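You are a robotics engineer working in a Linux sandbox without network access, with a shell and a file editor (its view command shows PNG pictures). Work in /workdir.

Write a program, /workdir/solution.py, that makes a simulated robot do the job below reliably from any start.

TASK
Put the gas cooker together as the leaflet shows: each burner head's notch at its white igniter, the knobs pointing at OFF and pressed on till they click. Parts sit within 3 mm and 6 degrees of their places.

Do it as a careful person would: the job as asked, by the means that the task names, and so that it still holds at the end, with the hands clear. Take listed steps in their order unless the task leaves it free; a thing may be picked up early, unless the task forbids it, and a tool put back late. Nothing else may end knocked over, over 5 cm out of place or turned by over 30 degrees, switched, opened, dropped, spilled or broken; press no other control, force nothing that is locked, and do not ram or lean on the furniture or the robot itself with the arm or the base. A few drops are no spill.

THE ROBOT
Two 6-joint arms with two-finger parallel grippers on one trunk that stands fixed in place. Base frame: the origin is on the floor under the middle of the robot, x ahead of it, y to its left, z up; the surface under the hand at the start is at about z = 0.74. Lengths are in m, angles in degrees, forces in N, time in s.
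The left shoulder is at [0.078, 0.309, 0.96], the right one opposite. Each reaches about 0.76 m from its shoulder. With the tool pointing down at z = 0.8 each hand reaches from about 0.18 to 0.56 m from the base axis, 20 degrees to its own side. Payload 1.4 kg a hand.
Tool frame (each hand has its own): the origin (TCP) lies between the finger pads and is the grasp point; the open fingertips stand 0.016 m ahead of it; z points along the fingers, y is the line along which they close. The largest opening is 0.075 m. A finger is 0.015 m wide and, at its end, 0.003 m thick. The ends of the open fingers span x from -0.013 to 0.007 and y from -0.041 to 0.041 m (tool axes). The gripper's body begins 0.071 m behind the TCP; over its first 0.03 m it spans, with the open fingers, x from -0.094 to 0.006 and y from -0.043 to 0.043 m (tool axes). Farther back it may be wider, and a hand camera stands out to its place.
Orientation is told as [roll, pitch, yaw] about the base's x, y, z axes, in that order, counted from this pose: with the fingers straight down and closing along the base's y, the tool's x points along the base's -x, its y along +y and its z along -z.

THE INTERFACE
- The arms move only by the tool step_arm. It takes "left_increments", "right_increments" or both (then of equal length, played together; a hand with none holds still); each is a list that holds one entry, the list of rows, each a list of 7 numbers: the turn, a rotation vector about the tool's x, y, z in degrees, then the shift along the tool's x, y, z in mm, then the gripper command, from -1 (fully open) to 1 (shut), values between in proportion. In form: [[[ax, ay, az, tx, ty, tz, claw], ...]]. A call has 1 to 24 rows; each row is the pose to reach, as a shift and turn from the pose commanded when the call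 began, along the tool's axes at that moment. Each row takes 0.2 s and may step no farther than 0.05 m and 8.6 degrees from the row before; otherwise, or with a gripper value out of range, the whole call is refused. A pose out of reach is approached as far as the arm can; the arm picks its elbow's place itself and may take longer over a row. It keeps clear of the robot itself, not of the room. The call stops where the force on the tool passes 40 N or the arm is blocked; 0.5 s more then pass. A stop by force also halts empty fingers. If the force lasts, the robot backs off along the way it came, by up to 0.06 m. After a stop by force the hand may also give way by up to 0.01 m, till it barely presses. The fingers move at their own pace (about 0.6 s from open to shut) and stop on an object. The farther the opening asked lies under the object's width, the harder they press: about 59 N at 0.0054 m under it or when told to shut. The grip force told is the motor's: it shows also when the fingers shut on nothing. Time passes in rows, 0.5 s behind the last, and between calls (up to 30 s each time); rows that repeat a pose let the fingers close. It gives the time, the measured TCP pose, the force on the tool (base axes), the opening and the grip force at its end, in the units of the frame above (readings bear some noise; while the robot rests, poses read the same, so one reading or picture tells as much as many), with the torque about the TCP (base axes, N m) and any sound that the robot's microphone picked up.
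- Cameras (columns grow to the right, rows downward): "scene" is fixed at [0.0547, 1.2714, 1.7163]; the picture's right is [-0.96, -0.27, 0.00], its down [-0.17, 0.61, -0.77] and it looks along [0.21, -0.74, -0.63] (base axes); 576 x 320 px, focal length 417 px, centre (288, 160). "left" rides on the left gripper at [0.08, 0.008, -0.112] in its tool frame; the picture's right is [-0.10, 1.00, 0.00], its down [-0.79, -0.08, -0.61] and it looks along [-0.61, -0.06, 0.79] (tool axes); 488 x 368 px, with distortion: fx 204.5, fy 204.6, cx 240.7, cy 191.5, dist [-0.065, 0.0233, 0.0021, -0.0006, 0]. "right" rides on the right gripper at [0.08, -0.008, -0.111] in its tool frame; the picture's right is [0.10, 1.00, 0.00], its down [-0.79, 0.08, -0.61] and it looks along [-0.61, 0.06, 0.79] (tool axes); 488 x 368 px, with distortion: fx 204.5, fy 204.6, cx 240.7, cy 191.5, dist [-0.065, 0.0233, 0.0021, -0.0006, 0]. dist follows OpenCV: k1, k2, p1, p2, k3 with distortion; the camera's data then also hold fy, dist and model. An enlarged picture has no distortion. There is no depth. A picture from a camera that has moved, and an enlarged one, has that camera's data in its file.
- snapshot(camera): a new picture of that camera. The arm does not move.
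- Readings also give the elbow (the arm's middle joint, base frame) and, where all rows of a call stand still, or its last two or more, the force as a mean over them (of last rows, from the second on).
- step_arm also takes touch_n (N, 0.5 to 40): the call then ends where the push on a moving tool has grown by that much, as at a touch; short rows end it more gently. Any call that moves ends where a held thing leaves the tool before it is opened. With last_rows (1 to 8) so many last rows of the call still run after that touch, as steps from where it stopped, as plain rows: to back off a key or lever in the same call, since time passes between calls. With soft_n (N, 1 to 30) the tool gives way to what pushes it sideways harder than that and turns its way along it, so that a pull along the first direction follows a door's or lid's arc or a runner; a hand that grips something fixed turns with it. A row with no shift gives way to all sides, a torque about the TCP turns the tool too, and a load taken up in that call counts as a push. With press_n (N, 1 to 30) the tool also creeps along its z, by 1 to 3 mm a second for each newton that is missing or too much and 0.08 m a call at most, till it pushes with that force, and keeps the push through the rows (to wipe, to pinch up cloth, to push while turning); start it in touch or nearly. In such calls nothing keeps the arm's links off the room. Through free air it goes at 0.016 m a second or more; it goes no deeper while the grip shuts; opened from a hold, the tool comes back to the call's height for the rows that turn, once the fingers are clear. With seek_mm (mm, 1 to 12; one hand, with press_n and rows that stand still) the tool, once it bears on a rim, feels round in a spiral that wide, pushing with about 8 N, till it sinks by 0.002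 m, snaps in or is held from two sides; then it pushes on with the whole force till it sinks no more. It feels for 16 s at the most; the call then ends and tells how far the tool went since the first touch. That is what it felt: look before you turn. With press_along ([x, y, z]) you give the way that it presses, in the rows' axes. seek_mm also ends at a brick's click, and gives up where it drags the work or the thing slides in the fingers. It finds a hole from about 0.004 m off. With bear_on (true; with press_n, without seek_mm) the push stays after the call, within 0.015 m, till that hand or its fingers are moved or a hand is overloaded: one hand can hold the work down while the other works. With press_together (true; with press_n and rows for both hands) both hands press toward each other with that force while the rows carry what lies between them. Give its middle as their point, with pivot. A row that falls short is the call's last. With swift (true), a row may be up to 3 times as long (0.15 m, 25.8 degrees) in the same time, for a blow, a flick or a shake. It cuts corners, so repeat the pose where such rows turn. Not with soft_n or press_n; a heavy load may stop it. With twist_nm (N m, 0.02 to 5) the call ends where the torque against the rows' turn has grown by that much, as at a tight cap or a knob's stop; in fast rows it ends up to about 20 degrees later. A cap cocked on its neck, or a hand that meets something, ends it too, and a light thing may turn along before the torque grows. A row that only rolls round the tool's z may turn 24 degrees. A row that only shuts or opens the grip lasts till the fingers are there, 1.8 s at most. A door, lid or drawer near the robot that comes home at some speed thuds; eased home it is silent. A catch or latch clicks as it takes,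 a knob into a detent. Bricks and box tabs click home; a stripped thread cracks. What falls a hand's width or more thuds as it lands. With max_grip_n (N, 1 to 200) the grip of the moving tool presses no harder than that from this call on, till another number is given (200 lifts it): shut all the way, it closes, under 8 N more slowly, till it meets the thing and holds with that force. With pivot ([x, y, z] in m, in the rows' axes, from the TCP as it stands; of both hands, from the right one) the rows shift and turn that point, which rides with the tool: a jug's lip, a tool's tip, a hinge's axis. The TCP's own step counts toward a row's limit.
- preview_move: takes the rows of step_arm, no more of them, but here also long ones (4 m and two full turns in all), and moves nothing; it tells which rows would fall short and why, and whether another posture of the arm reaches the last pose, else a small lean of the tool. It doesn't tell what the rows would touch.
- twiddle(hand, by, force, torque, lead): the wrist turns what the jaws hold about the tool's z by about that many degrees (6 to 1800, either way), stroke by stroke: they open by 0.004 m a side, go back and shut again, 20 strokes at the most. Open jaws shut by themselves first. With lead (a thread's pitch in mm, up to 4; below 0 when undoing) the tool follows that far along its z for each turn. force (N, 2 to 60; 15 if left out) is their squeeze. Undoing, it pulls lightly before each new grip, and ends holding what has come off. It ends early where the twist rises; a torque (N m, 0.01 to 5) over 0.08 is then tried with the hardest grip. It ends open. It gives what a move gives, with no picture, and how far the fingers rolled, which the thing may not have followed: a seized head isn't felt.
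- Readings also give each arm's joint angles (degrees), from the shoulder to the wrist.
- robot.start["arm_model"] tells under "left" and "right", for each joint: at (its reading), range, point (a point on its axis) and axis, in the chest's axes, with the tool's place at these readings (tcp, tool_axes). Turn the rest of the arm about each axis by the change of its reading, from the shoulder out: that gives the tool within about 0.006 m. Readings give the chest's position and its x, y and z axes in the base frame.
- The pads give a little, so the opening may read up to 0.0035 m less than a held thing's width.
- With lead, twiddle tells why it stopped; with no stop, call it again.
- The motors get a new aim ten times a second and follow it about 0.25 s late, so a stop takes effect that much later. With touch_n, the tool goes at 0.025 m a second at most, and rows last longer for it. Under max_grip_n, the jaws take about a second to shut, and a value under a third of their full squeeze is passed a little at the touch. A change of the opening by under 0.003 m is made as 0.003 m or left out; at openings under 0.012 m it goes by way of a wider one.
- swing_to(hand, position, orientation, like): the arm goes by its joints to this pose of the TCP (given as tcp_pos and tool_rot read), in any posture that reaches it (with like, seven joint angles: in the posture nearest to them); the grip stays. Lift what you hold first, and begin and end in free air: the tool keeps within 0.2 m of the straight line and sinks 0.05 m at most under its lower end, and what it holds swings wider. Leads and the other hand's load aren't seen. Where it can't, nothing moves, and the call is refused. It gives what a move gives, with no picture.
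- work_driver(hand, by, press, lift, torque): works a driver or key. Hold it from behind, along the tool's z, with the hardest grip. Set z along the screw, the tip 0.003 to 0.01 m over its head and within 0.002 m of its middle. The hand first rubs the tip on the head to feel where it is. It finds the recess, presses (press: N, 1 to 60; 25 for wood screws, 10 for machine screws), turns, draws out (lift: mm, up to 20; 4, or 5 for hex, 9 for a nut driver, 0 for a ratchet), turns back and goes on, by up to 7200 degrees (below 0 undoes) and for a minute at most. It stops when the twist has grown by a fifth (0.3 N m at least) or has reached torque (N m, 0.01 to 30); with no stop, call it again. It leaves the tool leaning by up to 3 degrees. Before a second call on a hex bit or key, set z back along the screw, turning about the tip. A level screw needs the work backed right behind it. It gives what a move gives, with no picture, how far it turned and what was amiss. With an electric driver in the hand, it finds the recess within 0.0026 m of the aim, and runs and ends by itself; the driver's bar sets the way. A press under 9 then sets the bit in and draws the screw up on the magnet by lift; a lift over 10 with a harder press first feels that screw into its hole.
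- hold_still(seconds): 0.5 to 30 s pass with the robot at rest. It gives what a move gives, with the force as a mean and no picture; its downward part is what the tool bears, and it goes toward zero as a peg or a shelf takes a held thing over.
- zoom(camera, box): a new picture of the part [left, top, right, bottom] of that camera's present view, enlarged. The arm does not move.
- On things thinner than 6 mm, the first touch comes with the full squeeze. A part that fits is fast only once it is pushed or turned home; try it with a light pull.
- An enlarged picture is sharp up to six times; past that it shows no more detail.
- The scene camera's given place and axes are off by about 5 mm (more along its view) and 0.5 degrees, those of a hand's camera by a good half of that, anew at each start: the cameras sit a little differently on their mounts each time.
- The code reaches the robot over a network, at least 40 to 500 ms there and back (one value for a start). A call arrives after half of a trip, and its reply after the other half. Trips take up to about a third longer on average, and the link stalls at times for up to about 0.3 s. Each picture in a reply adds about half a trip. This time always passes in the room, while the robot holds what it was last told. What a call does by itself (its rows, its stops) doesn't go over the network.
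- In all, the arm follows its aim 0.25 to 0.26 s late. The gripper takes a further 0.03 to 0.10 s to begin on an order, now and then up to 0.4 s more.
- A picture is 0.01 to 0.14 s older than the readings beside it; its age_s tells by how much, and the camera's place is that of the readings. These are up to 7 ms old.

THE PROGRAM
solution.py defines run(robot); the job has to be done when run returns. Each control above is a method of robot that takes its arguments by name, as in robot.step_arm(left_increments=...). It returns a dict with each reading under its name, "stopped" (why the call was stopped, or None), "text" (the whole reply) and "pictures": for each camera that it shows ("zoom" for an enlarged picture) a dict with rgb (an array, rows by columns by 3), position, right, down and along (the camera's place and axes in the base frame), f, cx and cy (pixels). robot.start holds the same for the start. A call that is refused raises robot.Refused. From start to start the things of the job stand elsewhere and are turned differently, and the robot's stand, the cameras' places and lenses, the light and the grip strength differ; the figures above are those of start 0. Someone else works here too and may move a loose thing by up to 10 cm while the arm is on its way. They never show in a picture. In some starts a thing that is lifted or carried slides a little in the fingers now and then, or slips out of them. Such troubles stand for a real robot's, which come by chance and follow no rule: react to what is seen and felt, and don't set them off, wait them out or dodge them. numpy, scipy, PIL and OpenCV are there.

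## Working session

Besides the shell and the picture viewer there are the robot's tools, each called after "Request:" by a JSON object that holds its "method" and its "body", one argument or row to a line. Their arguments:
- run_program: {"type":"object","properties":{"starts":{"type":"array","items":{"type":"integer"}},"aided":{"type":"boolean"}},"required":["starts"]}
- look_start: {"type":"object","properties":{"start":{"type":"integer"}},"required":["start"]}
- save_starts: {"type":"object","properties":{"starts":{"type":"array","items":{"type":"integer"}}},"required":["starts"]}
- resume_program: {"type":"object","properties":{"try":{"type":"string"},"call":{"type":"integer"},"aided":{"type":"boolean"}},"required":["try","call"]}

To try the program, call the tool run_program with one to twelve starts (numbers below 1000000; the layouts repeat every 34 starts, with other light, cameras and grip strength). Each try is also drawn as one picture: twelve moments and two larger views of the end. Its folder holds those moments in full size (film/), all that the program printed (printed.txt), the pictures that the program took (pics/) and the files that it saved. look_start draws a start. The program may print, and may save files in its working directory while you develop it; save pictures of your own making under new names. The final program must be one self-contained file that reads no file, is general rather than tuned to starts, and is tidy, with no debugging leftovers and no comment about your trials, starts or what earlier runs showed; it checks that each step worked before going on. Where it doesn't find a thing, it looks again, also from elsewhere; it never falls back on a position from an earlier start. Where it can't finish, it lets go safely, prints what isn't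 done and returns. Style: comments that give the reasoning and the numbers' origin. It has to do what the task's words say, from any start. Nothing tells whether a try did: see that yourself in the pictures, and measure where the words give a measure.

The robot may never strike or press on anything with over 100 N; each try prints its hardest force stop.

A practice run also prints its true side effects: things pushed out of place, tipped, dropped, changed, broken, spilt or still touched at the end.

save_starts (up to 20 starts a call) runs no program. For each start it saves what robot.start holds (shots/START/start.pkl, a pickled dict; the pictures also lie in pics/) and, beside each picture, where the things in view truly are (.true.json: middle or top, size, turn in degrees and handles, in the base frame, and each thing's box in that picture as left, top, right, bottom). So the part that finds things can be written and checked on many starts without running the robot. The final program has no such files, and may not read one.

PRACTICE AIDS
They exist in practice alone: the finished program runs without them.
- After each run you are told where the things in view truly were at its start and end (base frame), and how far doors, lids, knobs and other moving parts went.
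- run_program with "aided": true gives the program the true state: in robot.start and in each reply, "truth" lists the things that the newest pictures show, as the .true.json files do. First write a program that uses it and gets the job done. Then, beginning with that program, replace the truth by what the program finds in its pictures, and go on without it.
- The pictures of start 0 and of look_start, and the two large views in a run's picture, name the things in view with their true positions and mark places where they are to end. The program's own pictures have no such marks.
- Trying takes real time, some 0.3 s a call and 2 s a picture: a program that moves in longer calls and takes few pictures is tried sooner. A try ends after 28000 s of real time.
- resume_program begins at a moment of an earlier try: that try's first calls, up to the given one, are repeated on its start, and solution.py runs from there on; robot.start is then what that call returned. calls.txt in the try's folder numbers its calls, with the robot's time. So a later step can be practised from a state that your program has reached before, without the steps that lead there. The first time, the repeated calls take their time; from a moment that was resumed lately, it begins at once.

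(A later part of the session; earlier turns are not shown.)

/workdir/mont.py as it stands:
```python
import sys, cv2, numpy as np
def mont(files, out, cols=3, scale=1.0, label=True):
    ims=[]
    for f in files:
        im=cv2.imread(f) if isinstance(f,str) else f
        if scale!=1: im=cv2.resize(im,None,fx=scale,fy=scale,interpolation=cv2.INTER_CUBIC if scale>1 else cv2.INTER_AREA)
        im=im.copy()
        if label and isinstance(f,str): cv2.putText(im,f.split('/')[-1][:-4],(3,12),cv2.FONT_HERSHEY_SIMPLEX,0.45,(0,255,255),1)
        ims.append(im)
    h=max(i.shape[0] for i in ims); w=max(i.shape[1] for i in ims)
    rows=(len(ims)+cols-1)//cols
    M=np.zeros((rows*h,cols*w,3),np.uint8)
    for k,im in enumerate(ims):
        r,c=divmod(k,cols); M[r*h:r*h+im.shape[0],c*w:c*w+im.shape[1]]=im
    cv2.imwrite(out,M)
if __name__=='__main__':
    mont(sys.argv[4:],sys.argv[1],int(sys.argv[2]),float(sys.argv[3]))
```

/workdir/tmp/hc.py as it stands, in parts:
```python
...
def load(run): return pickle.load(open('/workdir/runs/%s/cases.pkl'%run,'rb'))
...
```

View /workdir/tmp/m.png

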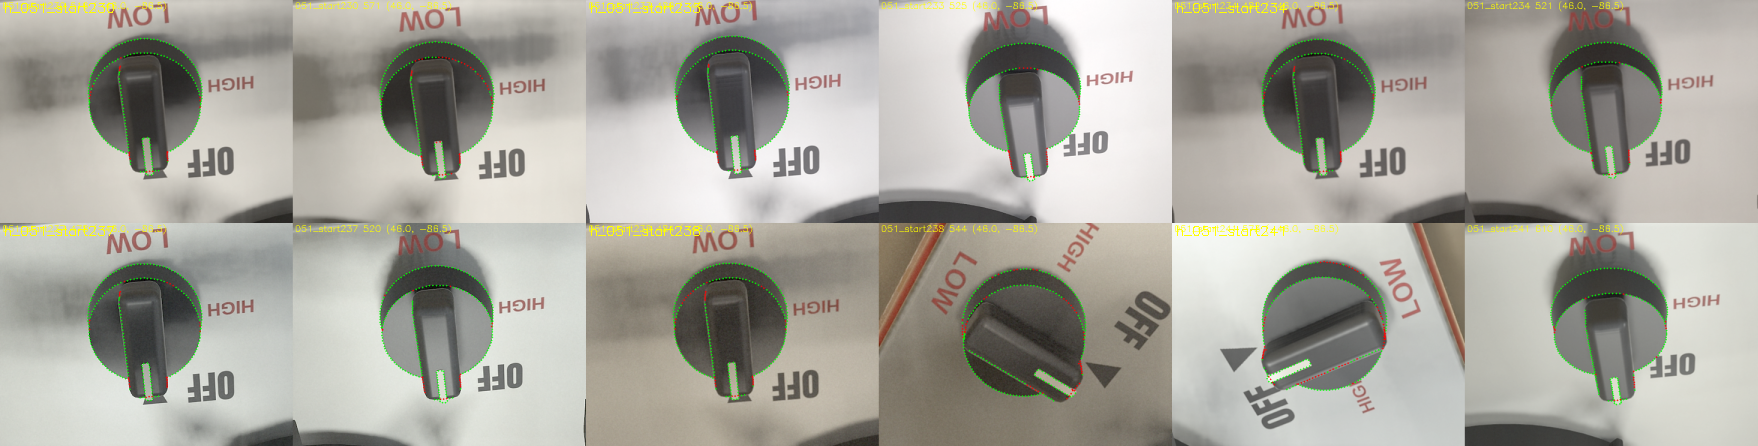

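```bash
cd /workdir && cat runs/051_start240/printed.txt; sed -n 95,200p runs/051_start240/calls.txt | paste - - - - - - | cut -c1-200; ls runs/051_start240/film
```

```text
Trying anew, as something keeps the hand from the large head.
The cooker is put together.
95 135.8 s zoom	96 140.7 s step_arm	97 141.0 s zoom	98 141.5 s snapshot	99 143.7 s step_arm	100 143.9 s zoom
101 144.5 s snapshot	102 146.0 s step_arm	103 146.3 s zoom	104 146.8 s snapshot	105 148.2 s step_arm	106 148.5 s zoom
107 149.0 s snapshot	108 150.6 s step_arm	109 150.9 s zoom	110 151.4 s snapshot	111 152.8 s step_arm	112 153.1 s zoom
113 153.6 s snapshot	114 155.6 s step_arm	115 155.8 s zoom	116 156.4 s snapshot	117 160.6 s step_arm	118 160.9 s zoom
119 161.4 s snapshot	120 164.1 s step_arm	121 165.3 s step_arm	122 166.5 s step_arm	123 168.1 s step_arm	124 168.4 s zoom
125 168.8 s snapshot	126 175.4 s step_arm	127 175.7 s zoom	128 177.2 s step_arm	129 178.8 s step_arm	130 179.1 s zoom
131 180.9 s step_arm	132 181.9 s step_arm	133 183.4 s step_arm	134 184.6 s step_arm	135 184.9 s zoom	136 190.1 s step_arm
137 190.3 s zoom	138 192.2 s step_arm	139 193.6 s step_arm	140 194.8 s step_arm	141 198.9 s step_arm	142 204.2 s step_arm
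143 204.5 s zoom	144 206.2 s step_arm	145 207.7 s step_arm	146 208.1 s zoom	147 209.9 s step_arm	148 210.9 s step_arm
149 212.0 s step_arm	150 213.8 s step_arm	151 216.9 s step_arm	152 217.3 s zoom	153 217.7 s snapshot	154 220.1 s step_arm
155 220.4 s zoom	156 220.9 s snapshot	157 224.1 s step_arm	158 224.4 s zoom	159 226.0 s step_arm	160 227.7 s step_arm
161 227.9 s zoom	162 230.1 s step_arm	163 231.9 s step_arm	164 233.2 s step_arm	165 233.5 s zoom	166 238.9 s step_arm
167 239.2 s zoom	168 239.7 s snapshot	169 241.8 s step_arm	170 242.1 s zoom	171 242.6 s snapshot	172 244.6 s step_arm
173 244.9 s zoom	174 245.4 s snapshot	175 249.8 s step_arm	176 250.1 s zoom	177 250.6 s snapshot	178 254.8 s step_arm
179 255.1 s zoom	180 255.6 s snapshot	181 257.7 s step_arm	182 258.9 s step_arm	183 260.1 s step_arm	184 261.3 s step_arm
185 261.6 s zoom	186 262.0 s snapshot	187 264.2 s step_arm	188 264.4 s zoom	189 264.9 s snapshot	190 270.1 s step_arm
191 270.4 s zoom	192 272.0 s step_arm	193 273.6 s step_arm	194 273.9 s zoom	195 279.1 s step_arm	196 279.4 s zoom
197 283.5 s zoom	198 289.7 s step_arm	199 289.9 s zoom	200 291.6 s step_arm		
00_0s.png
01_34s.png
02_59s.png
03_92s.png
04_116s.png
05_175s.png
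06_217s.png
07_308s.png
08_382s.png
09_527s.png
10_622s.png
11_723s.png
```

View /workdir/runs/051_start240/film.png

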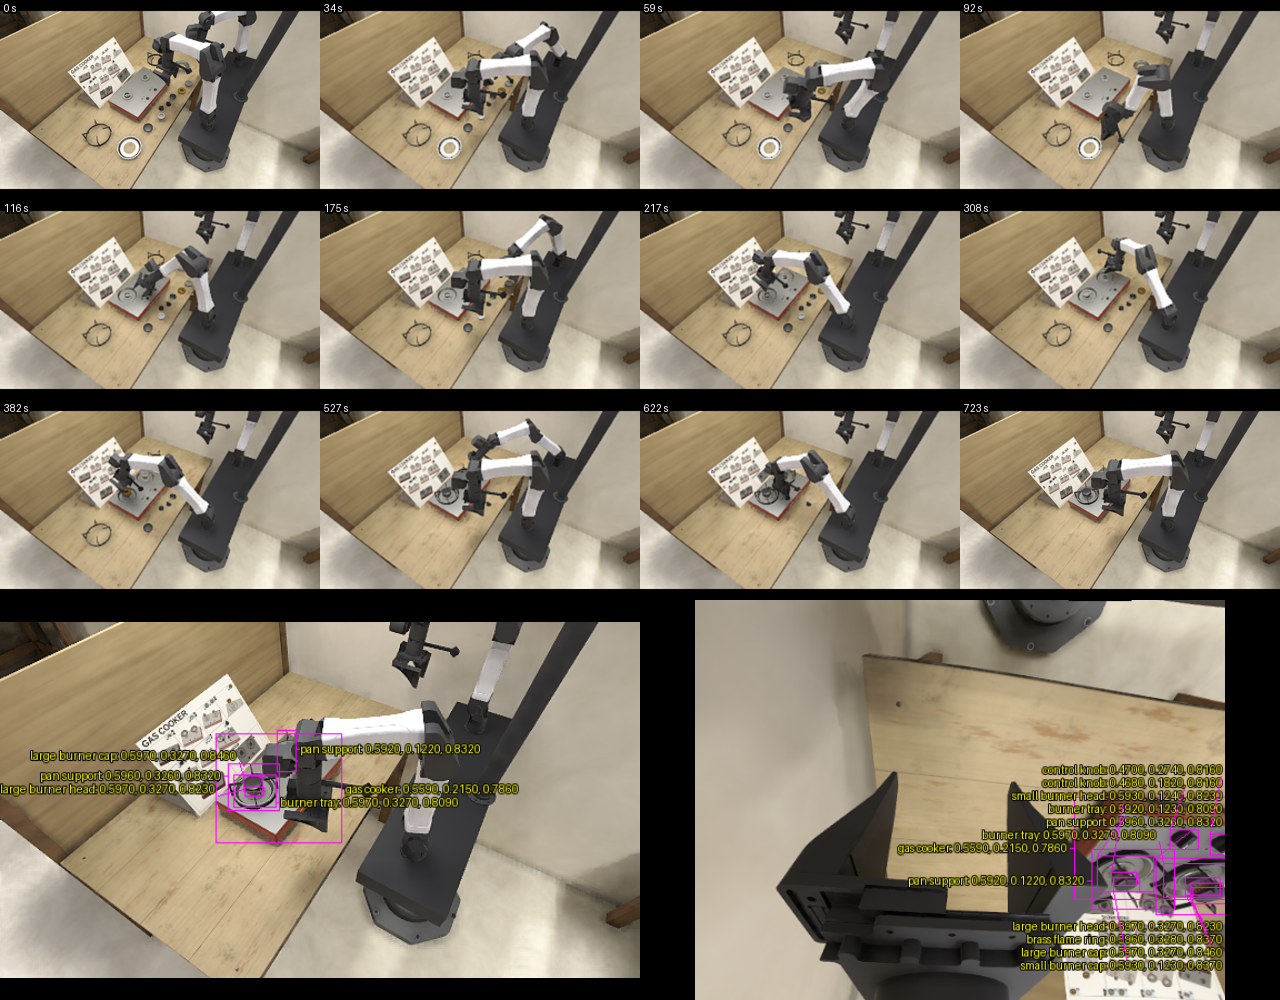

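```bash
cd /workdir && ls runs/051_start240/pics | grep png | sed -n 95,175p | tr '\n' ' '; python - <<'E'
import json,glob
for f in sorted(glob.glob('runs/051_start240/pics/1[4-7]*_zoom.json')):
    j=json.load(open(f)); print(f.split('/')[-1], {k:(j[k] if k!='dist' else 0) for k in j if k in('position','along','f')})
E
```

```text
221_left.png 224_zoom.png 227_zoom.png 229_zoom.png 230_zoom.png 233_zoom.png 236_zoom.png 240_zoom.png 244_zoom.png 245_left.png 247_zoom.png 248_left.png 250_zoom.png 251_left.png 253_zoom.png 254_left.png 256_zoom.png 257_left.png 259_zoom.png 260_left.png 263_zoom.png 264_left.png 269_zoom.png 270_left.png 272_zoom.png 273_left.png 276_zoom.png 279_zoom.png 283_zoom.png 285_zoom.png 286_left.png 288_zoom.png 289_left.png 292_zoom.png 293_left.png 295_zoom.png 296_left.png 298_zoom.png 299_left.png 301_zoom.png 302_left.png 304_zoom.png 305_left.png 310_zoom.png 311_left.png 314_zoom.png 315_left.png 317_zoom.png 320_zoom.png 324_zoom.png 326_zoom.png 327_left.png 330_zoom.png 331_left.png 333_zoom.png 334_left.png 336_zoom.png 337_left.png 339_zoom.png 340_left.png 342_zoom.png 343_left.png 345_zoom.png 346_left.png 352_zoom.png 353_left.png 355_zoom.png 356_left.png 358_zoom.png 361_zoom.png 366_zoom.png 368_zoom.png 369_left.png 372_zoom.png 373_left.png 375_zoom.png 376_left.png 381_zoom.png 382_left.png 384_zoom.png 385_left.png 142_zoom.json {'position': [0.4962, -0.009, 0.9002], 'along': [0.2332, 0.7725, -0.5906], 'f': 355.9}
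148_zoom.json {'position': [0.4847, -0.0152, 0.9336], 'along': [0.2354, 0.7708, -0.5921], 'f': 415.9}
152_zoom.json {'position': [0.3304, -0.119, 0.9407], 'along': [-0.1719, 0.588, -0.7904], 'f': 663.0}
155_zoom.json {'position': [0.3312, -0.1187, 0.8964], 'along': [-0.1748, 0.5911, -0.7875], 'f': 714.7}
160_zoom.json {'position': [0.3329, -0.1168, 0.8935], 'along': [-0.1704, 0.607, -0.7762], 'f': 580.1}
163_zoom.json {'position': [0.319, -0.0312, 0.9049], 'along': [0.5593, -0.1707, -0.8112], 'f': 577.8}
170_zoom.json {'position': [0.2843, 0.0034, 0.9001], 'along': [0.7958, -0.3276, -0.5092], 'f': 584.9}
174_zoom.json {'position': [0.2808, 0.0008, 0.8597], 'along': [0.7919, -0.3252, -0.5169], 'f': 741.0}
```

```bash
cd /workdir && python mont.py tmp/m.png 6 0.5 $(ls runs/051_start240/pics/*_zoom.png | awk -F/ '{n=$4+0; if(n>=152&&n<=260)print}'); sed -n 196,250p runs/051_start240/calls.txt | paste - - - - - - | cut -c1-200
```

```text
196 279.4 s zoom	197 283.5 s zoom	198 289.7 s step_arm	199 289.9 s zoom	200 291.6 s step_arm	201 293.2 s step_arm
202 293.5 s zoom	203 294.9 s step_arm	204 296.4 s step_arm	205 297.6 s step_arm	206 297.9 s zoom	207 304.4 s step_arm
208 307.6 s step_arm	209 307.9 s zoom	210 308.4 s snapshot	211 310.5 s step_arm	212 310.8 s zoom	213 311.3 s snapshot
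214 312.9 s step_arm	215 313.2 s zoom	216 313.7 s snapshot	217 315.4 s step_arm	218 315.7 s zoom	219 316.2 s snapshot
220 318.0 s step_arm	221 318.2 s zoom	222 318.8 s snapshot	223 320.9 s step_arm	224 321.3 s zoom	225 321.8 s snapshot
226 326.1 s step_arm	227 326.4 s zoom	228 326.9 s snapshot	229 328.8 s step_arm	230 329.9 s step_arm	231 330.9 s step_arm
232 332.3 s step_arm	233 332.6 s zoom	234 333.1 s snapshot	235 339.5 s step_arm	236 339.8 s zoom	237 340.2 s snapshot
238 343.8 s step_arm	239 344.1 s zoom	240 345.5 s step_arm	241 347.1 s step_arm	242 347.4 s zoom	243 348.9 s step_arm
244 350.3 s step_arm	245 351.5 s step_arm	246 351.8 s zoom	247 356.9 s step_arm	248 357.2 s zoom	249 357.7 s snapshot
250 359.8 s step_arm					
```

View /workdir/tmp/m.png

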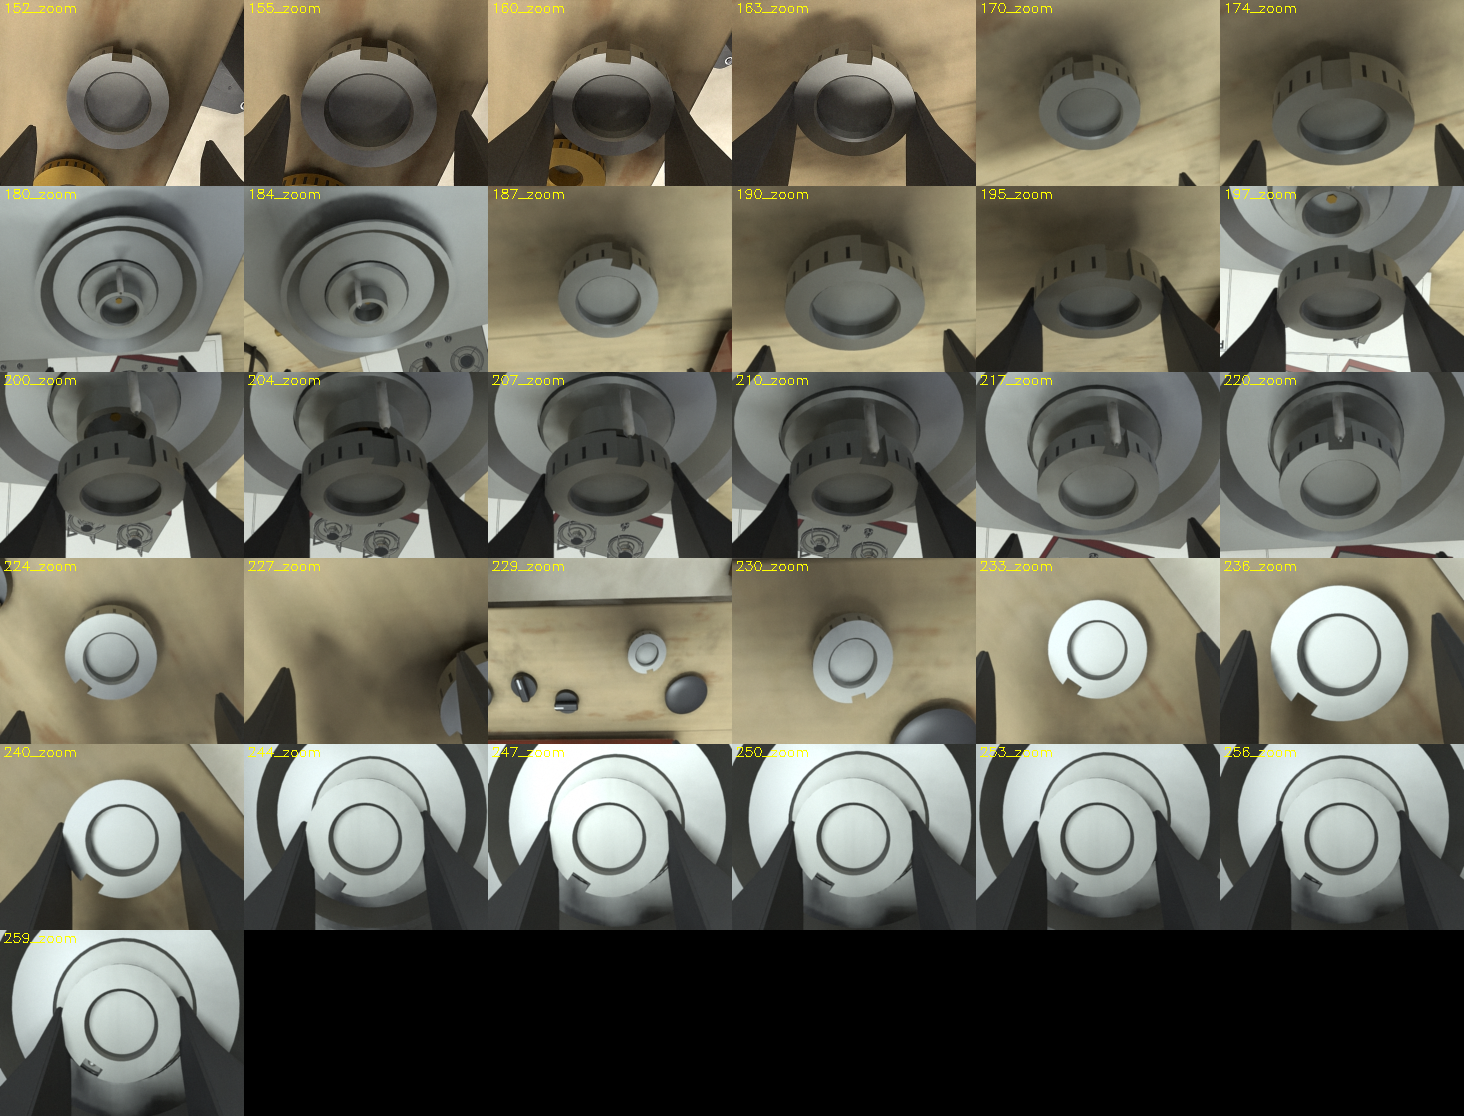

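Request:
{"method": "run_program", "body": {
  "starts": [242,243,244,245,246,247,248,249,250,251,252,253]
}}

```text
start 242: the program ran to its end; ended at 640 s after 491 calls; force stops 0; side effects: none; picture: runs/052_start242/film.png
truly, at the start (base frame, m): gas cooker middle [0.454, 0.294, 0.786], turned -102.0 degrees; burner tray middle [0.242, 0.664, 0.747], turned 87.0 degrees; large burner head middle [0.273, -0.035, 0.753], turned 135.0 degrees; brass flame ring middle [0.221, 0.066, 0.747], turned -65.0 degrees; large burner cap middle [0.221, 0.402, 0.747], turned 8.0 degrees; pan support middle [0.52, 0.686, 0.77], turned -43.0 degrees; burner tray middle [0.31, -0.244, 0.747], turned 94.0 degrees; small burner head middle [0.24, 0.541, 0.753], turned -40.0 degrees; small burner cap middle [0.228, 0.176, 0.747], turned -91.0 degrees; pan support middle [0.548, -0.061, 0.77], turned 173.0 degrees; control knob middle [0.239, 0.251, 0.75], turned -90.0 degrees; control knob middle [0.229, 0.324, 0.75], turned -70.0 degrees
truly, at the end (base frame, m): gas cooker middle [0.454, 0.294, 0.786], turned -102.0 degrees; burner tray middle [0.512, 0.398, 0.809], turned 36.0 degrees; large burner head middle [0.512, 0.397, 0.823], turned -102.0 degrees; brass flame ring middle [0.512, 0.398, 0.837], turned -98.0 degrees; large burner cap middle [0.511, 0.397, 0.846], turned -125.0 degrees; pan support middle [0.51, 0.397, 0.832], turned -12.0 degrees; burner tray middle [0.469, 0.198, 0.809], turned -139.0 degrees; small burner head middle [0.47, 0.197, 0.823], turned -102.0 degrees; small burner cap middle [0.47, 0.197, 0.837], turned -52.0 degrees; pan support middle [0.469, 0.199, 0.832], turned 168.0 degrees; control knob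 middle [0.359, 0.279, 0.816], turned -103.0 degrees; control knob middle [0.378, 0.369, 0.816], turned -102.0 degrees
The cooker is put together.

start 243: the program ran to its end; ended at 729 s after 568 calls; force stops 0; side effects: none; picture: runs/052_start243/film.png
truly, at the start (base frame, m): gas cooker middle [0.539, 0.224, 0.786], turned 92.0 degrees; burner tray middle [0.342, 0.565, 0.747], turned 26.0 degrees; large burner head middle [0.264, -0.104, 0.753], turned 168.0 degrees; brass flame ring middle [0.373, -0.057, 0.747], turned -38.0 degrees; large burner cap middle [0.28, 0.307, 0.747], turned -82.0 degrees; pan support middle [0.56, 0.559, 0.77], turned 33.0 degrees; burner tray middle [0.396, -0.316, 0.747], turned -154.0 degrees; small burner head middle [0.273, 0.39, 0.753], turned -69.0 degrees; small burner cap middle [0.27, 0.067, 0.747], turned -47.0 degrees; pan support middle [0.584, -0.131, 0.77], turned 92.0 degrees; control knob middle [0.295, 0.155, 0.75], turned -167.0 degrees; control knob middle [0.364, 0.231, 0.75], turned 178.0 degrees
truly, at the end (base frame, m): gas cooker middle [0.539, 0.224, 0.786], turned 92.0 degrees; burner tray middle [0.498, 0.314, 0.809], turned -13.0 degrees; large burner head middle [0.508, 0.11, 0.823], turned 92.0 degrees; brass flame ring middle [0.507, 0.11, 0.837], turned -16.0 degrees; large burner cap middle [0.507, 0.11, 0.846], turned -151.0 degrees; pan support middle [0.498, 0.313, 0.832], turned 92.0 degrees; burner tray middle [0.507, 0.109, 0.809], turned -111.0 degrees; small burner cap middle [0.5, 0.314, 0.837], turned -55.0 degrees; pan support middle [0.506, 0.108, 0.832], turned 92.0 degrees; control knob middle [0.631, 0.171, 0.816], turned 92.0 degrees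; control knob middle [0.627, 0.263, 0.816], turned 92.0 degrees
The cooker is put together.

start 244: the program ran to its end; ended at 669 s after 522 calls; force stops 0; side effects: none; picture: runs/052_start244/film.png
truly, at the start (base frame, m): gas cooker middle [0.613, 0.252, 0.786], turned -88.0 degrees; burner tray middle [0.445, 0.635, 0.747], turned 126.0 degrees; large burner head middle [0.427, -0.035, 0.753], turned 49.0 degrees; brass flame ring middle [0.411, 0.068, 0.747], turned -88.0 degrees; large burner cap middle [0.375, 0.371, 0.747], turned -68.0 degrees; pan support middle [0.657, 0.619, 0.77], turned -149.0 degrees; burner tray middle [0.466, -0.24, 0.747], turned 129.0 degrees; small burner head middle [0.38, 0.451, 0.753], turned 174.0 degrees; small burner cap middle [0.349, 0.139, 0.747], turned -87.0 degrees; pan support middle [0.707, -0.186, 0.77], turned -21.0 degrees; control knob middle [0.421, 0.167, 0.75], turned -107.0 degrees; control knob middle [0.384, 0.228, 0.75], turned -15.0 degrees
truly, at the end (base frame, m): gas cooker middle [0.613, 0.252, 0.786], turned -88.0 degrees; burner tray middle [0.644, 0.366, 0.809], turned 90.0 degrees; large burner head middle [0.645, 0.366, 0.823], turned -88.0 degrees; brass flame ring middle [0.644, 0.365, 0.837], turned -54.0 degrees; large burner cap middle [0.645, 0.365, 0.846], turned -75.0 degrees; pan support middle [0.643, 0.365, 0.832], turned -88.0 degrees; burner tray middle [0.651, 0.162, 0.809], turned -174.0 degrees; small burner head middle [0.652, 0.162, 0.823], turned -87.0 degrees; small burner cap middle [0.653, 0.162, 0.837], turned -73.0 degrees; pan support middle [0.651, 0.16, 0.832], turned 2.0 degrees; control knob middle [0.524, 0.214, 0.816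], turned -89.0 degrees; control knob middle [0.521, 0.306, 0.816], turned -90.0 degrees
The cooker is put together.

start 245: the program ran to its end; ended at 770 s after 518 calls; force stops 0; side effects: none; picture: runs/052_start245/film.png
truly, at the start (base frame, m): gas cooker middle [0.556, 0.175, 0.786], turned -90.0 degrees; burner tray middle [0.412, 0.684, 0.747], turned -14.0 degrees; large burner head middle [0.33, -0.058, 0.753], turned -127.0 degrees; brass flame ring middle [0.343, 0.06, 0.747], turned -104.0 degrees; large burner cap middle [0.51, 0.454, 0.747], turned 19.0 degrees; pan support middle [0.64, 0.603, 0.77], turned -79.0 degrees; burner tray middle [0.421, -0.219, 0.747], turned 63.0 degrees; small burner head middle [0.414, 0.447, 0.753], turned 116.0 degrees; small burner cap middle [0.329, 0.136, 0.747], turned -94.0 degrees; pan support middle [0.69, -0.172, 0.77], turned -170.0 degrees; control knob middle [0.365, 0.221, 0.75], turned -100.0 degrees; control knob middle [0.326, 0.312, 0.75], turned -119.0 degrees
truly, at the end (base frame, m): gas cooker middle [0.556, 0.175, 0.786], turned -90.0 degrees; burner tray middle [0.59, 0.288, 0.809], turned -56.0 degrees; large burner head middle [0.591, 0.288, 0.823], turned -90.0 degrees; brass flame ring middle [0.59, 0.288, 0.837], turned -64.0 degrees; large burner cap middle [0.59, 0.289, 0.846], turned 19.0 degrees; pan support middle [0.59, 0.289, 0.832], turned -179.0 degrees; burner tray middle [0.592, 0.084, 0.809], turned 102.0 degrees; small burner head middle [0.593, 0.084, 0.823], turned -90.0 degrees; small burner cap middle [0.593, 0.085, 0.837], turned -85.0 degrees; pan support middle [0.591, 0.083, 0.832], turned -179.0 degrees; control knob middle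 [0.466, 0.139, 0.816], turned -90.0 degrees; control knob middle [0.466, 0.231, 0.816], turned -91.0 degrees
The cooker is put together.

start 246: the program ran to its end; ended at 662 s after 545 calls; force stops 0; side effects: none; picture: runs/052_start246/film.png
truly, at the start (base frame, m): gas cooker middle [0.444, 0.1, 0.786], turned 96.0 degrees; burner tray middle [0.357, 0.627, 0.747], turned 168.0 degrees; large burner head middle [0.186, -0.036, 0.753], turned -88.0 degrees; brass flame ring middle [0.233, 0.049, 0.747], turned 5.0 degrees; large burner cap middle [0.24, 0.466, 0.747], turned 26.0 degrees; pan support middle [0.605, 0.665, 0.77], turned 84.0 degrees; burner tray middle [0.229, -0.25, 0.747], turned 83.0 degrees; small burner head middle [0.349, 0.431, 0.753], turned -37.0 degrees; small burner cap middle [0.231, 0.134, 0.747], turned -82.0 degrees; pan support middle [0.43, -0.263, 0.77], turned -127.0 degrees; control knob middle [0.225, 0.201, 0.75], turned -75.0 degrees; control knob middle [0.231, 0.305, 0.75], turned 103.0 degrees
truly, at the end (base frame, m): gas cooker middle [0.444, 0.1, 0.786], turned 96.0 degrees; burner tray middle [0.398, 0.188, 0.809], turned 98.0 degrees; large burner head middle [0.419, -0.016, 0.823], turned 96.0 degrees; brass flame ring middle [0.419, -0.015, 0.837], turned -77.0 degrees; large burner cap middle [0.418, -0.015, 0.846], turned -87.0 degrees; pan support middle [0.398, 0.188, 0.832], turned 6.0 degrees; burner tray middle [0.419, -0.016, 0.809], turned -142.0 degrees; small burner head middle [0.399, 0.187, 0.823], turned 96.0 degrees; small burner cap middle [0.399, 0.188, 0.837], turned -95.0 degrees; pan support middle [0.418, -0.017, 0.832], turned -84.0 degrees;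 control knob middle [0.539, 0.053, 0.816], turned 96.0 degrees; control knob middle [0.53, 0.144, 0.816], turned 96.0 degrees
The cooker is put together.

start 247: the program ran to its end; ended at 685 s after 598 calls; force stops 0; side effects: none; picture: runs/052_start247/film.png
truly, at the start (base frame, m): gas cooker middle [0.493, 0.131, 0.786], turned -90.0 degrees; burner tray middle [0.338, 0.596, 0.747], turned 105.0 degrees; large burner head middle [0.309, -0.016, 0.753], turned -128.0 degrees; brass flame ring middle [0.39, -0.147, 0.747], turned -91.0 degrees; large burner cap middle [0.442, 0.437, 0.747], turned -158.0 degrees; pan support middle [0.609, 0.488, 0.77], turned 158.0 degrees; burner tray middle [0.365, -0.29, 0.747], turned 35.0 degrees; small burner head middle [0.257, 0.349, 0.753], turned 121.0 degrees; small burner cap middle [0.257, 0.075, 0.747], turned -86.0 degrees; pan support middle [0.632, -0.249, 0.77], turned -162.0 degrees; control knob middle [0.309, 0.151, 0.75], turned -140.0 degrees; control knob middle [0.282, 0.28, 0.75], turned -17.0 degrees
truly, at the end (base frame, m): gas cooker middle [0.493, 0.131, 0.786], turned -90.0 degrees; burner tray middle [0.529, 0.244, 0.809], turned 42.0 degrees; large burner head middle [0.53, 0.244, 0.823], turned -90.0 degrees; large burner cap middle [0.53, 0.243, 0.846], turned 178.0 degrees; pan support middle [0.528, 0.244, 0.832], turned 90.0 degrees; burner tray middle [0.528, 0.039, 0.809], turned 155.0 degrees; small burner head middle [0.528, 0.04, 0.823], turned -91.0 degrees; small burner cap middle [0.528, 0.04, 0.837], turned -36.0 degrees; pan support middle [0.527, 0.039, 0.832], turned -91.0 degrees; control knob middle [0.403, 0.189, 0.816], turned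 -90.0 degrees
Trying anew, as a move ended early: stopped in row 4 (right hand): the held thing left the tool; the commanded pose is now the measured one.
Trying anew, as the arm fell short.
The cooker is put together.

start 248: the program ran to its end; ended at 1220 s after 859 calls; force stops 0; side effects: none; picture: runs/052_start248/film.png
truly, at the start (base frame, m): gas cooker middle [0.431, 0.091, 0.786], turned -91.0 degrees; burner tray middle [0.255, 0.505, 0.747], turned -89.0 degrees; large burner head middle [0.245, -0.079, 0.753], turned -94.0 degrees; brass flame ring middle [0.234, 0.031, 0.747], turned 165.0 degrees; large burner cap middle [0.232, 0.252, 0.747], turned -89.0 degrees; pan support middle [0.451, 0.46, 0.77], turned 160.0 degrees; burner tray middle [0.29, -0.269, 0.747], turned 172.0 degrees; small burner head middle [0.215, 0.358, 0.753], turned -66.0 degrees; small burner cap middle [0.426, -0.176, 0.747], turned 160.0 degrees; pan support middle [0.514, -0.33, 0.77], turned 48.0 degrees; control knob middle [0.197, 0.108, 0.75], turned -71.0 degrees; control knob middle [0.233, 0.173, 0.75], turned -140.0 degrees
truly, at the end (base frame, m): gas cooker middle [0.431, 0.091, 0.786], turned -91.0 degrees; burner tray middle [0.469, 0.204, 0.809], turned 179.0 degrees; large burner head middle [0.469, 0.204, 0.823], turned -91.0 degrees; brass flame ring middle [0.469, 0.204, 0.837], turned -135.0 degrees; large burner cap middle [0.468, 0.204, 0.846], turned -172.0 degrees; pan support middle [0.47, 0.205, 0.832], turned 89.0 degrees; burner tray middle [0.465, -0.001, 0.809], turned 117.0 degrees; small burner head middle [0.465, 0.0, 0.823], turned -91.0 degrees; small burner cap middle [0.465, -0.001, 0.837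], turned 177.0 degrees; pan support middle [0.464, -0.001, 0.832], turned 89.0 degrees; control knob middle [0.34, 0.058, 0.816], turned -90.0 degrees; control knob middle [0.342, 0.15, 0.816], turned -92.0 degrees
Trying anew, as a move ended early: stopped in row 6 (right hand): the held thing left the tool; the commanded pose is now the measured one.
Trying anew, as the fingers missed the large head.
Trying anew, as a move ended early: out of reach.
Trying anew, as a move ended early: stopped in row 17 (left hand): the held thing left the tool; the commanded pose is now the measured one.
Trying anew, as neither hand can get at the flame ring.
Trying anew, as neither hand can get at the flame ring.
Trying anew, as neither hand can get at the flame ring.
Trying anew, as a move ended early: stopped in row 1 (left hand): the held thing left the tool; the commanded pose is now the measured one.
Trying anew, as a move ended early: stopped in row 1 (right hand): the held thing left the tool; the commanded pose is now the measured one.
Trying anew, as something keeps the hand from the knob.
Trying anew, as something keeps the hand from the knob.
The cooker is put together.

start 249: the program ran to its end; ended at 672 s after 535 calls; force stops 0; side effects: none; picture: runs/052_start249/film.png
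truly, at the start (base frame, m): gas cooker middle [0.616, 0.18, 0.786], turned 99.0 degrees; burner tray middle [0.421, 0.673, 0.747], turned -67.0 degrees; large burner head middle [0.384, -0.037, 0.753], turned -177.0 degrees; brass flame ring middle [0.388, 0.078, 0.747], turned -105.0 degrees; large burner cap middle [0.388, 0.419, 0.747], turned -165.0 degrees; pan support middle [0.642, 0.621, 0.77], turned -36.0 degrees; burner tray middle [0.44, -0.207, 0.747], turned 57.0 degrees; small burner head middle [0.373, 0.505, 0.753], turned 173.0 degrees; small burner cap middle [0.357, 0.177, 0.747], turned -99.0 degrees; pan support middle [0.694, -0.171, 0.77], turned -2.0 degrees; control knob middle [0.398, 0.254, 0.75], turned 36.0 degrees; control knob middle [0.375, 0.325, 0.75], turned 37.0 degrees
truly, at the end (base frame, m): gas cooker middle [0.616, 0.18, 0.786], turned 99.0 degrees; burner tray middle [0.566, 0.264, 0.809], turned -127.0 degrees; large burner head middle [0.598, 0.062, 0.823], turned 100.0 degrees; brass flame ring middle [0.598, 0.062, 0.837], turned -96.0 degrees; large burner cap middle [0.598, 0.062, 0.846], turned 151.0 degrees; pan support middle [0.564, 0.265, 0.832], turned -81.0 degrees; burner tray middle [0.598, 0.062, 0.809], turned 94.0 degrees; small burner head middle [0.567, 0.264, 0.823], turned 100.0 degrees; small burner cap middle [0.567, 0.263, 0.837], turned -80.0 degrees; pan support middle [0.596, 0.061, 0.832], turned 9.0 degrees; control knob middle [0.714, 0.137, 0.816], turned 99.0 degrees; control knob middle [0.7, 0.228, 0.816], turned 99.0 degrees
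The cooker is put together.

start 250: the program ran to its end; ended at 708 s after 475 calls; force stops 0; side effects: none; picture: runs/052_start250/film.png
truly, at the start (base frame, m): gas cooker middle [0.424, 0.282, 0.786], turned 88.0 degrees; burner tray middle [0.26, 0.655, 0.747], turned 16.0 degrees; large burner head middle [0.226, 0.023, 0.753], turned -3.0 degrees; brass flame ring middle [0.209, 0.116, 0.747], turned -88.0 degrees; large burner cap middle [0.23, 0.402, 0.747], turned -96.0 degrees; pan support middle [0.44, 0.61, 0.77], turned -175.0 degrees; burner tray middle [0.312, -0.181, 0.747], turned -115.0 degrees; small burner head middle [0.213, 0.518, 0.753], turned -57.0 degrees; small burner cap middle [0.229, 0.185, 0.747], turned -88.0 degrees; pan support middle [0.563, -0.062, 0.77], turned -3.0 degrees; control knob middle [0.215, 0.25, 0.75], turned -116.0 degrees; control knob middle [0.244, 0.324, 0.75], turned -50.0 degrees
truly, at the end (base frame, m): gas cooker middle [0.424, 0.282, 0.786], turned 88.0 degrees; burner tray middle [0.39, 0.374, 0.809], turned -34.0 degrees; large burner head middle [0.385, 0.17, 0.823], turned 88.0 degrees; brass flame ring middle [0.384, 0.171, 0.837], turned 29.0 degrees; large burner cap middle [0.384, 0.171, 0.846], turned -38.0 degrees; pan support middle [0.39, 0.374, 0.832], turned 178.0 degrees; burner tray middle [0.385, 0.17, 0.809], turned 4.0 degrees; small burner head middle [0.391, 0.374, 0.823], turned 89.0 degrees; small burner cap middle [0.39, 0.374, 0.837], turned 20.0 degrees; pan support middle [0.384, 0.169, 0.832], turned -2.0 degrees; control knob middle [0.513, 0.223, 0.816], turned 88.0 degrees; control knob middle [0.515, 0.315, 0.816], turned 88.0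 degrees
Trying anew, as the robot's body is in the way.
The cooker is put together.

start 251: the program ran to its end; ended at 790 s after 503 calls; force stops 0; side effects: none; picture: runs/052_start251/film.png
truly, at the start (base frame, m): gas cooker middle [0.571, 0.238, 0.786], turned 85.0 degrees; burner tray middle [0.485, 0.699, 0.747], turned 91.0 degrees; large burner head middle [0.342, -0.009, 0.753], turned -136.0 degrees; brass flame ring middle [0.349, 0.118, 0.747], turned -94.0 degrees; large burner cap middle [0.37, 0.466, 0.747], turned -52.0 degrees; pan support middle [0.755, 0.572, 0.77], turned 95.0 degrees; burner tray middle [0.473, -0.175, 0.747], turned 16.0 degrees; small burner head middle [0.325, 0.573, 0.753], turned -178.0 degrees; small burner cap middle [0.327, 0.19, 0.747], turned -90.0 degrees; pan support middle [0.675, -0.17, 0.77], turned -29.0 degrees; control knob middle [0.308, 0.259, 0.75], turned -36.0 degrees; control knob middle [0.374, 0.354, 0.75], turned -88.0 degrees
truly, at the end (base frame, m): gas cooker middle [0.571, 0.238, 0.786], turned 85.0 degrees; burner tray middle [0.542, 0.331, 0.809], turned 46.0 degrees; large burner head middle [0.526, 0.128, 0.823], turned 85.0 degrees; brass flame ring middle [0.525, 0.128, 0.837], turned -78.0 degrees; large burner cap middle [0.525, 0.128, 0.846], turned -97.0 degrees; pan support middle [0.541, 0.331, 0.832], turned 85.0 degrees; burner tray middle [0.525, 0.128, 0.809], turned 41.0 degrees; small burner head middle [0.542, 0.332, 0.823], turned 85.0 degrees; small burner cap middle [0.541, 0.331, 0.837], turned -84.0 degrees; pan support middle [0.525, 0.128, 0.832], turned -5.0 degrees; control knob middle [0.656, 0.174, 0.816], turned 84.0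 degrees; control knob middle [0.663, 0.265, 0.816], turned 86.0 degrees
The cooker is put together.

start 252: the program ran to its end; ended at 562 s after 519 calls; force stops 0; side effects: none; picture: runs/052_start252/film.png
truly, at the start (base frame, m): gas cooker middle [0.613, 0.128, 0.786], turned -92.0 degrees; burner tray middle [0.448, 0.606, 0.747], turned -165.0 degrees; large burner head middle [0.423, -0.07, 0.753], turned -112.0 degrees; brass flame ring middle [0.357, 0.021, 0.747], turned -92.0 degrees; large burner cap middle [0.417, 0.309, 0.747], turned -95.0 degrees; pan support middle [0.68, 0.603, 0.77], turned -134.0 degrees; burner tray middle [0.416, -0.281, 0.747], turned 50.0 degrees; small burner head middle [0.522, 0.454, 0.753], turned 108.0 degrees; small burner cap middle [0.433, 0.063, 0.747], turned -68.0 degrees; pan support middle [0.625, -0.291, 0.77], turned -110.0 degrees; control knob middle [0.378, 0.144, 0.75], turned -86.0 degrees; control knob middle [0.43, 0.155, 0.75], turned -92.0 degrees
truly, at the end (base frame, m): gas cooker middle [0.613, 0.128, 0.786], turned -92.0 degrees; burner tray middle [0.652, 0.24, 0.809], turned 143.0 degrees; large burner head middle [0.653, 0.24, 0.823], turned -92.0 degrees; brass flame ring middle [0.653, 0.24, 0.837], turned -56.0 degrees; large burner cap middle [0.653, 0.24, 0.846], turned -93.0 degrees; pan support middle [0.651, 0.241, 0.832], turned 178.0 degrees; burner tray middle [0.645, 0.035, 0.809], turned 77.0 degrees; small burner head middle [0.645, 0.035, 0.823], turned -92.0 degrees; small burner cap middle [0.646, 0.035, 0.837], turned -64.0 degrees; pan support middle [0.645, 0.035, 0.832], turned -92.0 degrees; control knob middle [0.521, 0.096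, 0.816], turned -91.0 degrees
The cooker is put together.

start 253: the program ran to its end; ended at 657 s after 515 calls; force stops 0; side effects: none; picture: runs/052_start253/film.png
truly, at the start (base frame, m): gas cooker middle [0.505, 0.266, 0.786], turned -85.0 degrees; burner tray middle [0.344, 0.745, 0.747], turned 157.0 degrees; large burner head middle [0.291, -0.029, 0.753], turned -90.0 degrees; brass flame ring middle [0.281, 0.093, 0.747], turned -70.0 degrees; large burner cap middle [0.283, 0.439, 0.747], turned -86.0 degrees; pan support middle [0.583, 0.61, 0.77], turned -93.0 degrees; burner tray middle [0.342, -0.204, 0.747], turned 161.0 degrees; small burner head middle [0.409, 0.58, 0.753], turned 35.0 degrees; small burner cap middle [0.294, 0.233, 0.747], turned -91.0 degrees; pan support middle [0.544, -0.136, 0.77], turned -87.0 degrees; control knob middle [0.321, 0.308, 0.75], turned 25.0 degrees; control knob middle [0.253, 0.339, 0.75], turned 66.0 degrees
truly, at the end (base frame, m): gas cooker middle [0.505, 0.266, 0.786], turned -85.0 degrees; burner tray middle [0.531, 0.381, 0.809], turned 113.0 degrees; large burner head middle [0.531, 0.382, 0.823], turned -86.0 degrees; brass flame ring middle [0.531, 0.382, 0.837], turned 6.0 degrees; large burner cap middle [0.53, 0.382, 0.846], turned -150.0 degrees; pan support middle [0.53, 0.38, 0.832], turned -85.0 degrees; burner tray middle [0.548, 0.179, 0.809], turned -92.0 degrees; small burner head middle [0.548, 0.178, 0.823], turned -86.0 degrees; small burner cap middle [0.548, 0.179, 0.837], turned -55.0 degrees; pan support middle [0.546, 0.179, 0.832], turned -85.0 degrees; control knob middle [0.418, 0.224, 0.816], turned -85.0 degrees; control knob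 middle [0.41, 0.315, 0.816], turned -86.0 degrees
The cooker is put together.
```

```bash
cd /workdir; export PYTHONPATH=$PYTHONPATH:tmp:. && 
( echo ---247; python tmp/hid.py 052_start247 0.493 0.131 -90 knob 150; echo ---252; python tmp/hid.py 052_start252 0.613 0.128 -92 knob 150 ) > tmp/hidA.txt 2>&1 &
cd /workdir && export PYTHONPATH=$PYTHONPATH:tmp:. && 
( echo ---243; python tmp/hid.py 052_start243 0.539 0.224 92 "small head" 500 ) > tmp/hidB.txt 2>&1; wait; cat tmp/hidA.txt tmp/hidB.txt; python mont.py tmp/m.png 2 0.6 tmp/h_052_start247.png tmp/h_052_start252.png tmp/h_052_start243.png; python mont.py tmp/m2.png 4 0.9 $(ls runs/052_start243/pics/*_zoom.png | tail -8)
```

```text
---247
580 (-46.0, -86.5) cq0.28 q0.87 k0.85 [-1.   1.7 -0.3] turn 0.0
---252
492 (-46.0, -86.5) cq0.36 q0.88 k0.91 [0.2 0.5 0.2] turn 0.1
---243
210 (102.0, 39.5) cq0.29 q0.76 k0.74 [-0.5 -0.4  0.3] turn -0.1
217 (102.0, 39.5) cq0.35 q0.86 k0.67 [-0.5 -0.3  0.3] turn -0.4
220 (102.0, 39.5) cq0.35 q0.78 k0.64 [-0.3  0.4  0.2] turn -0.1
```

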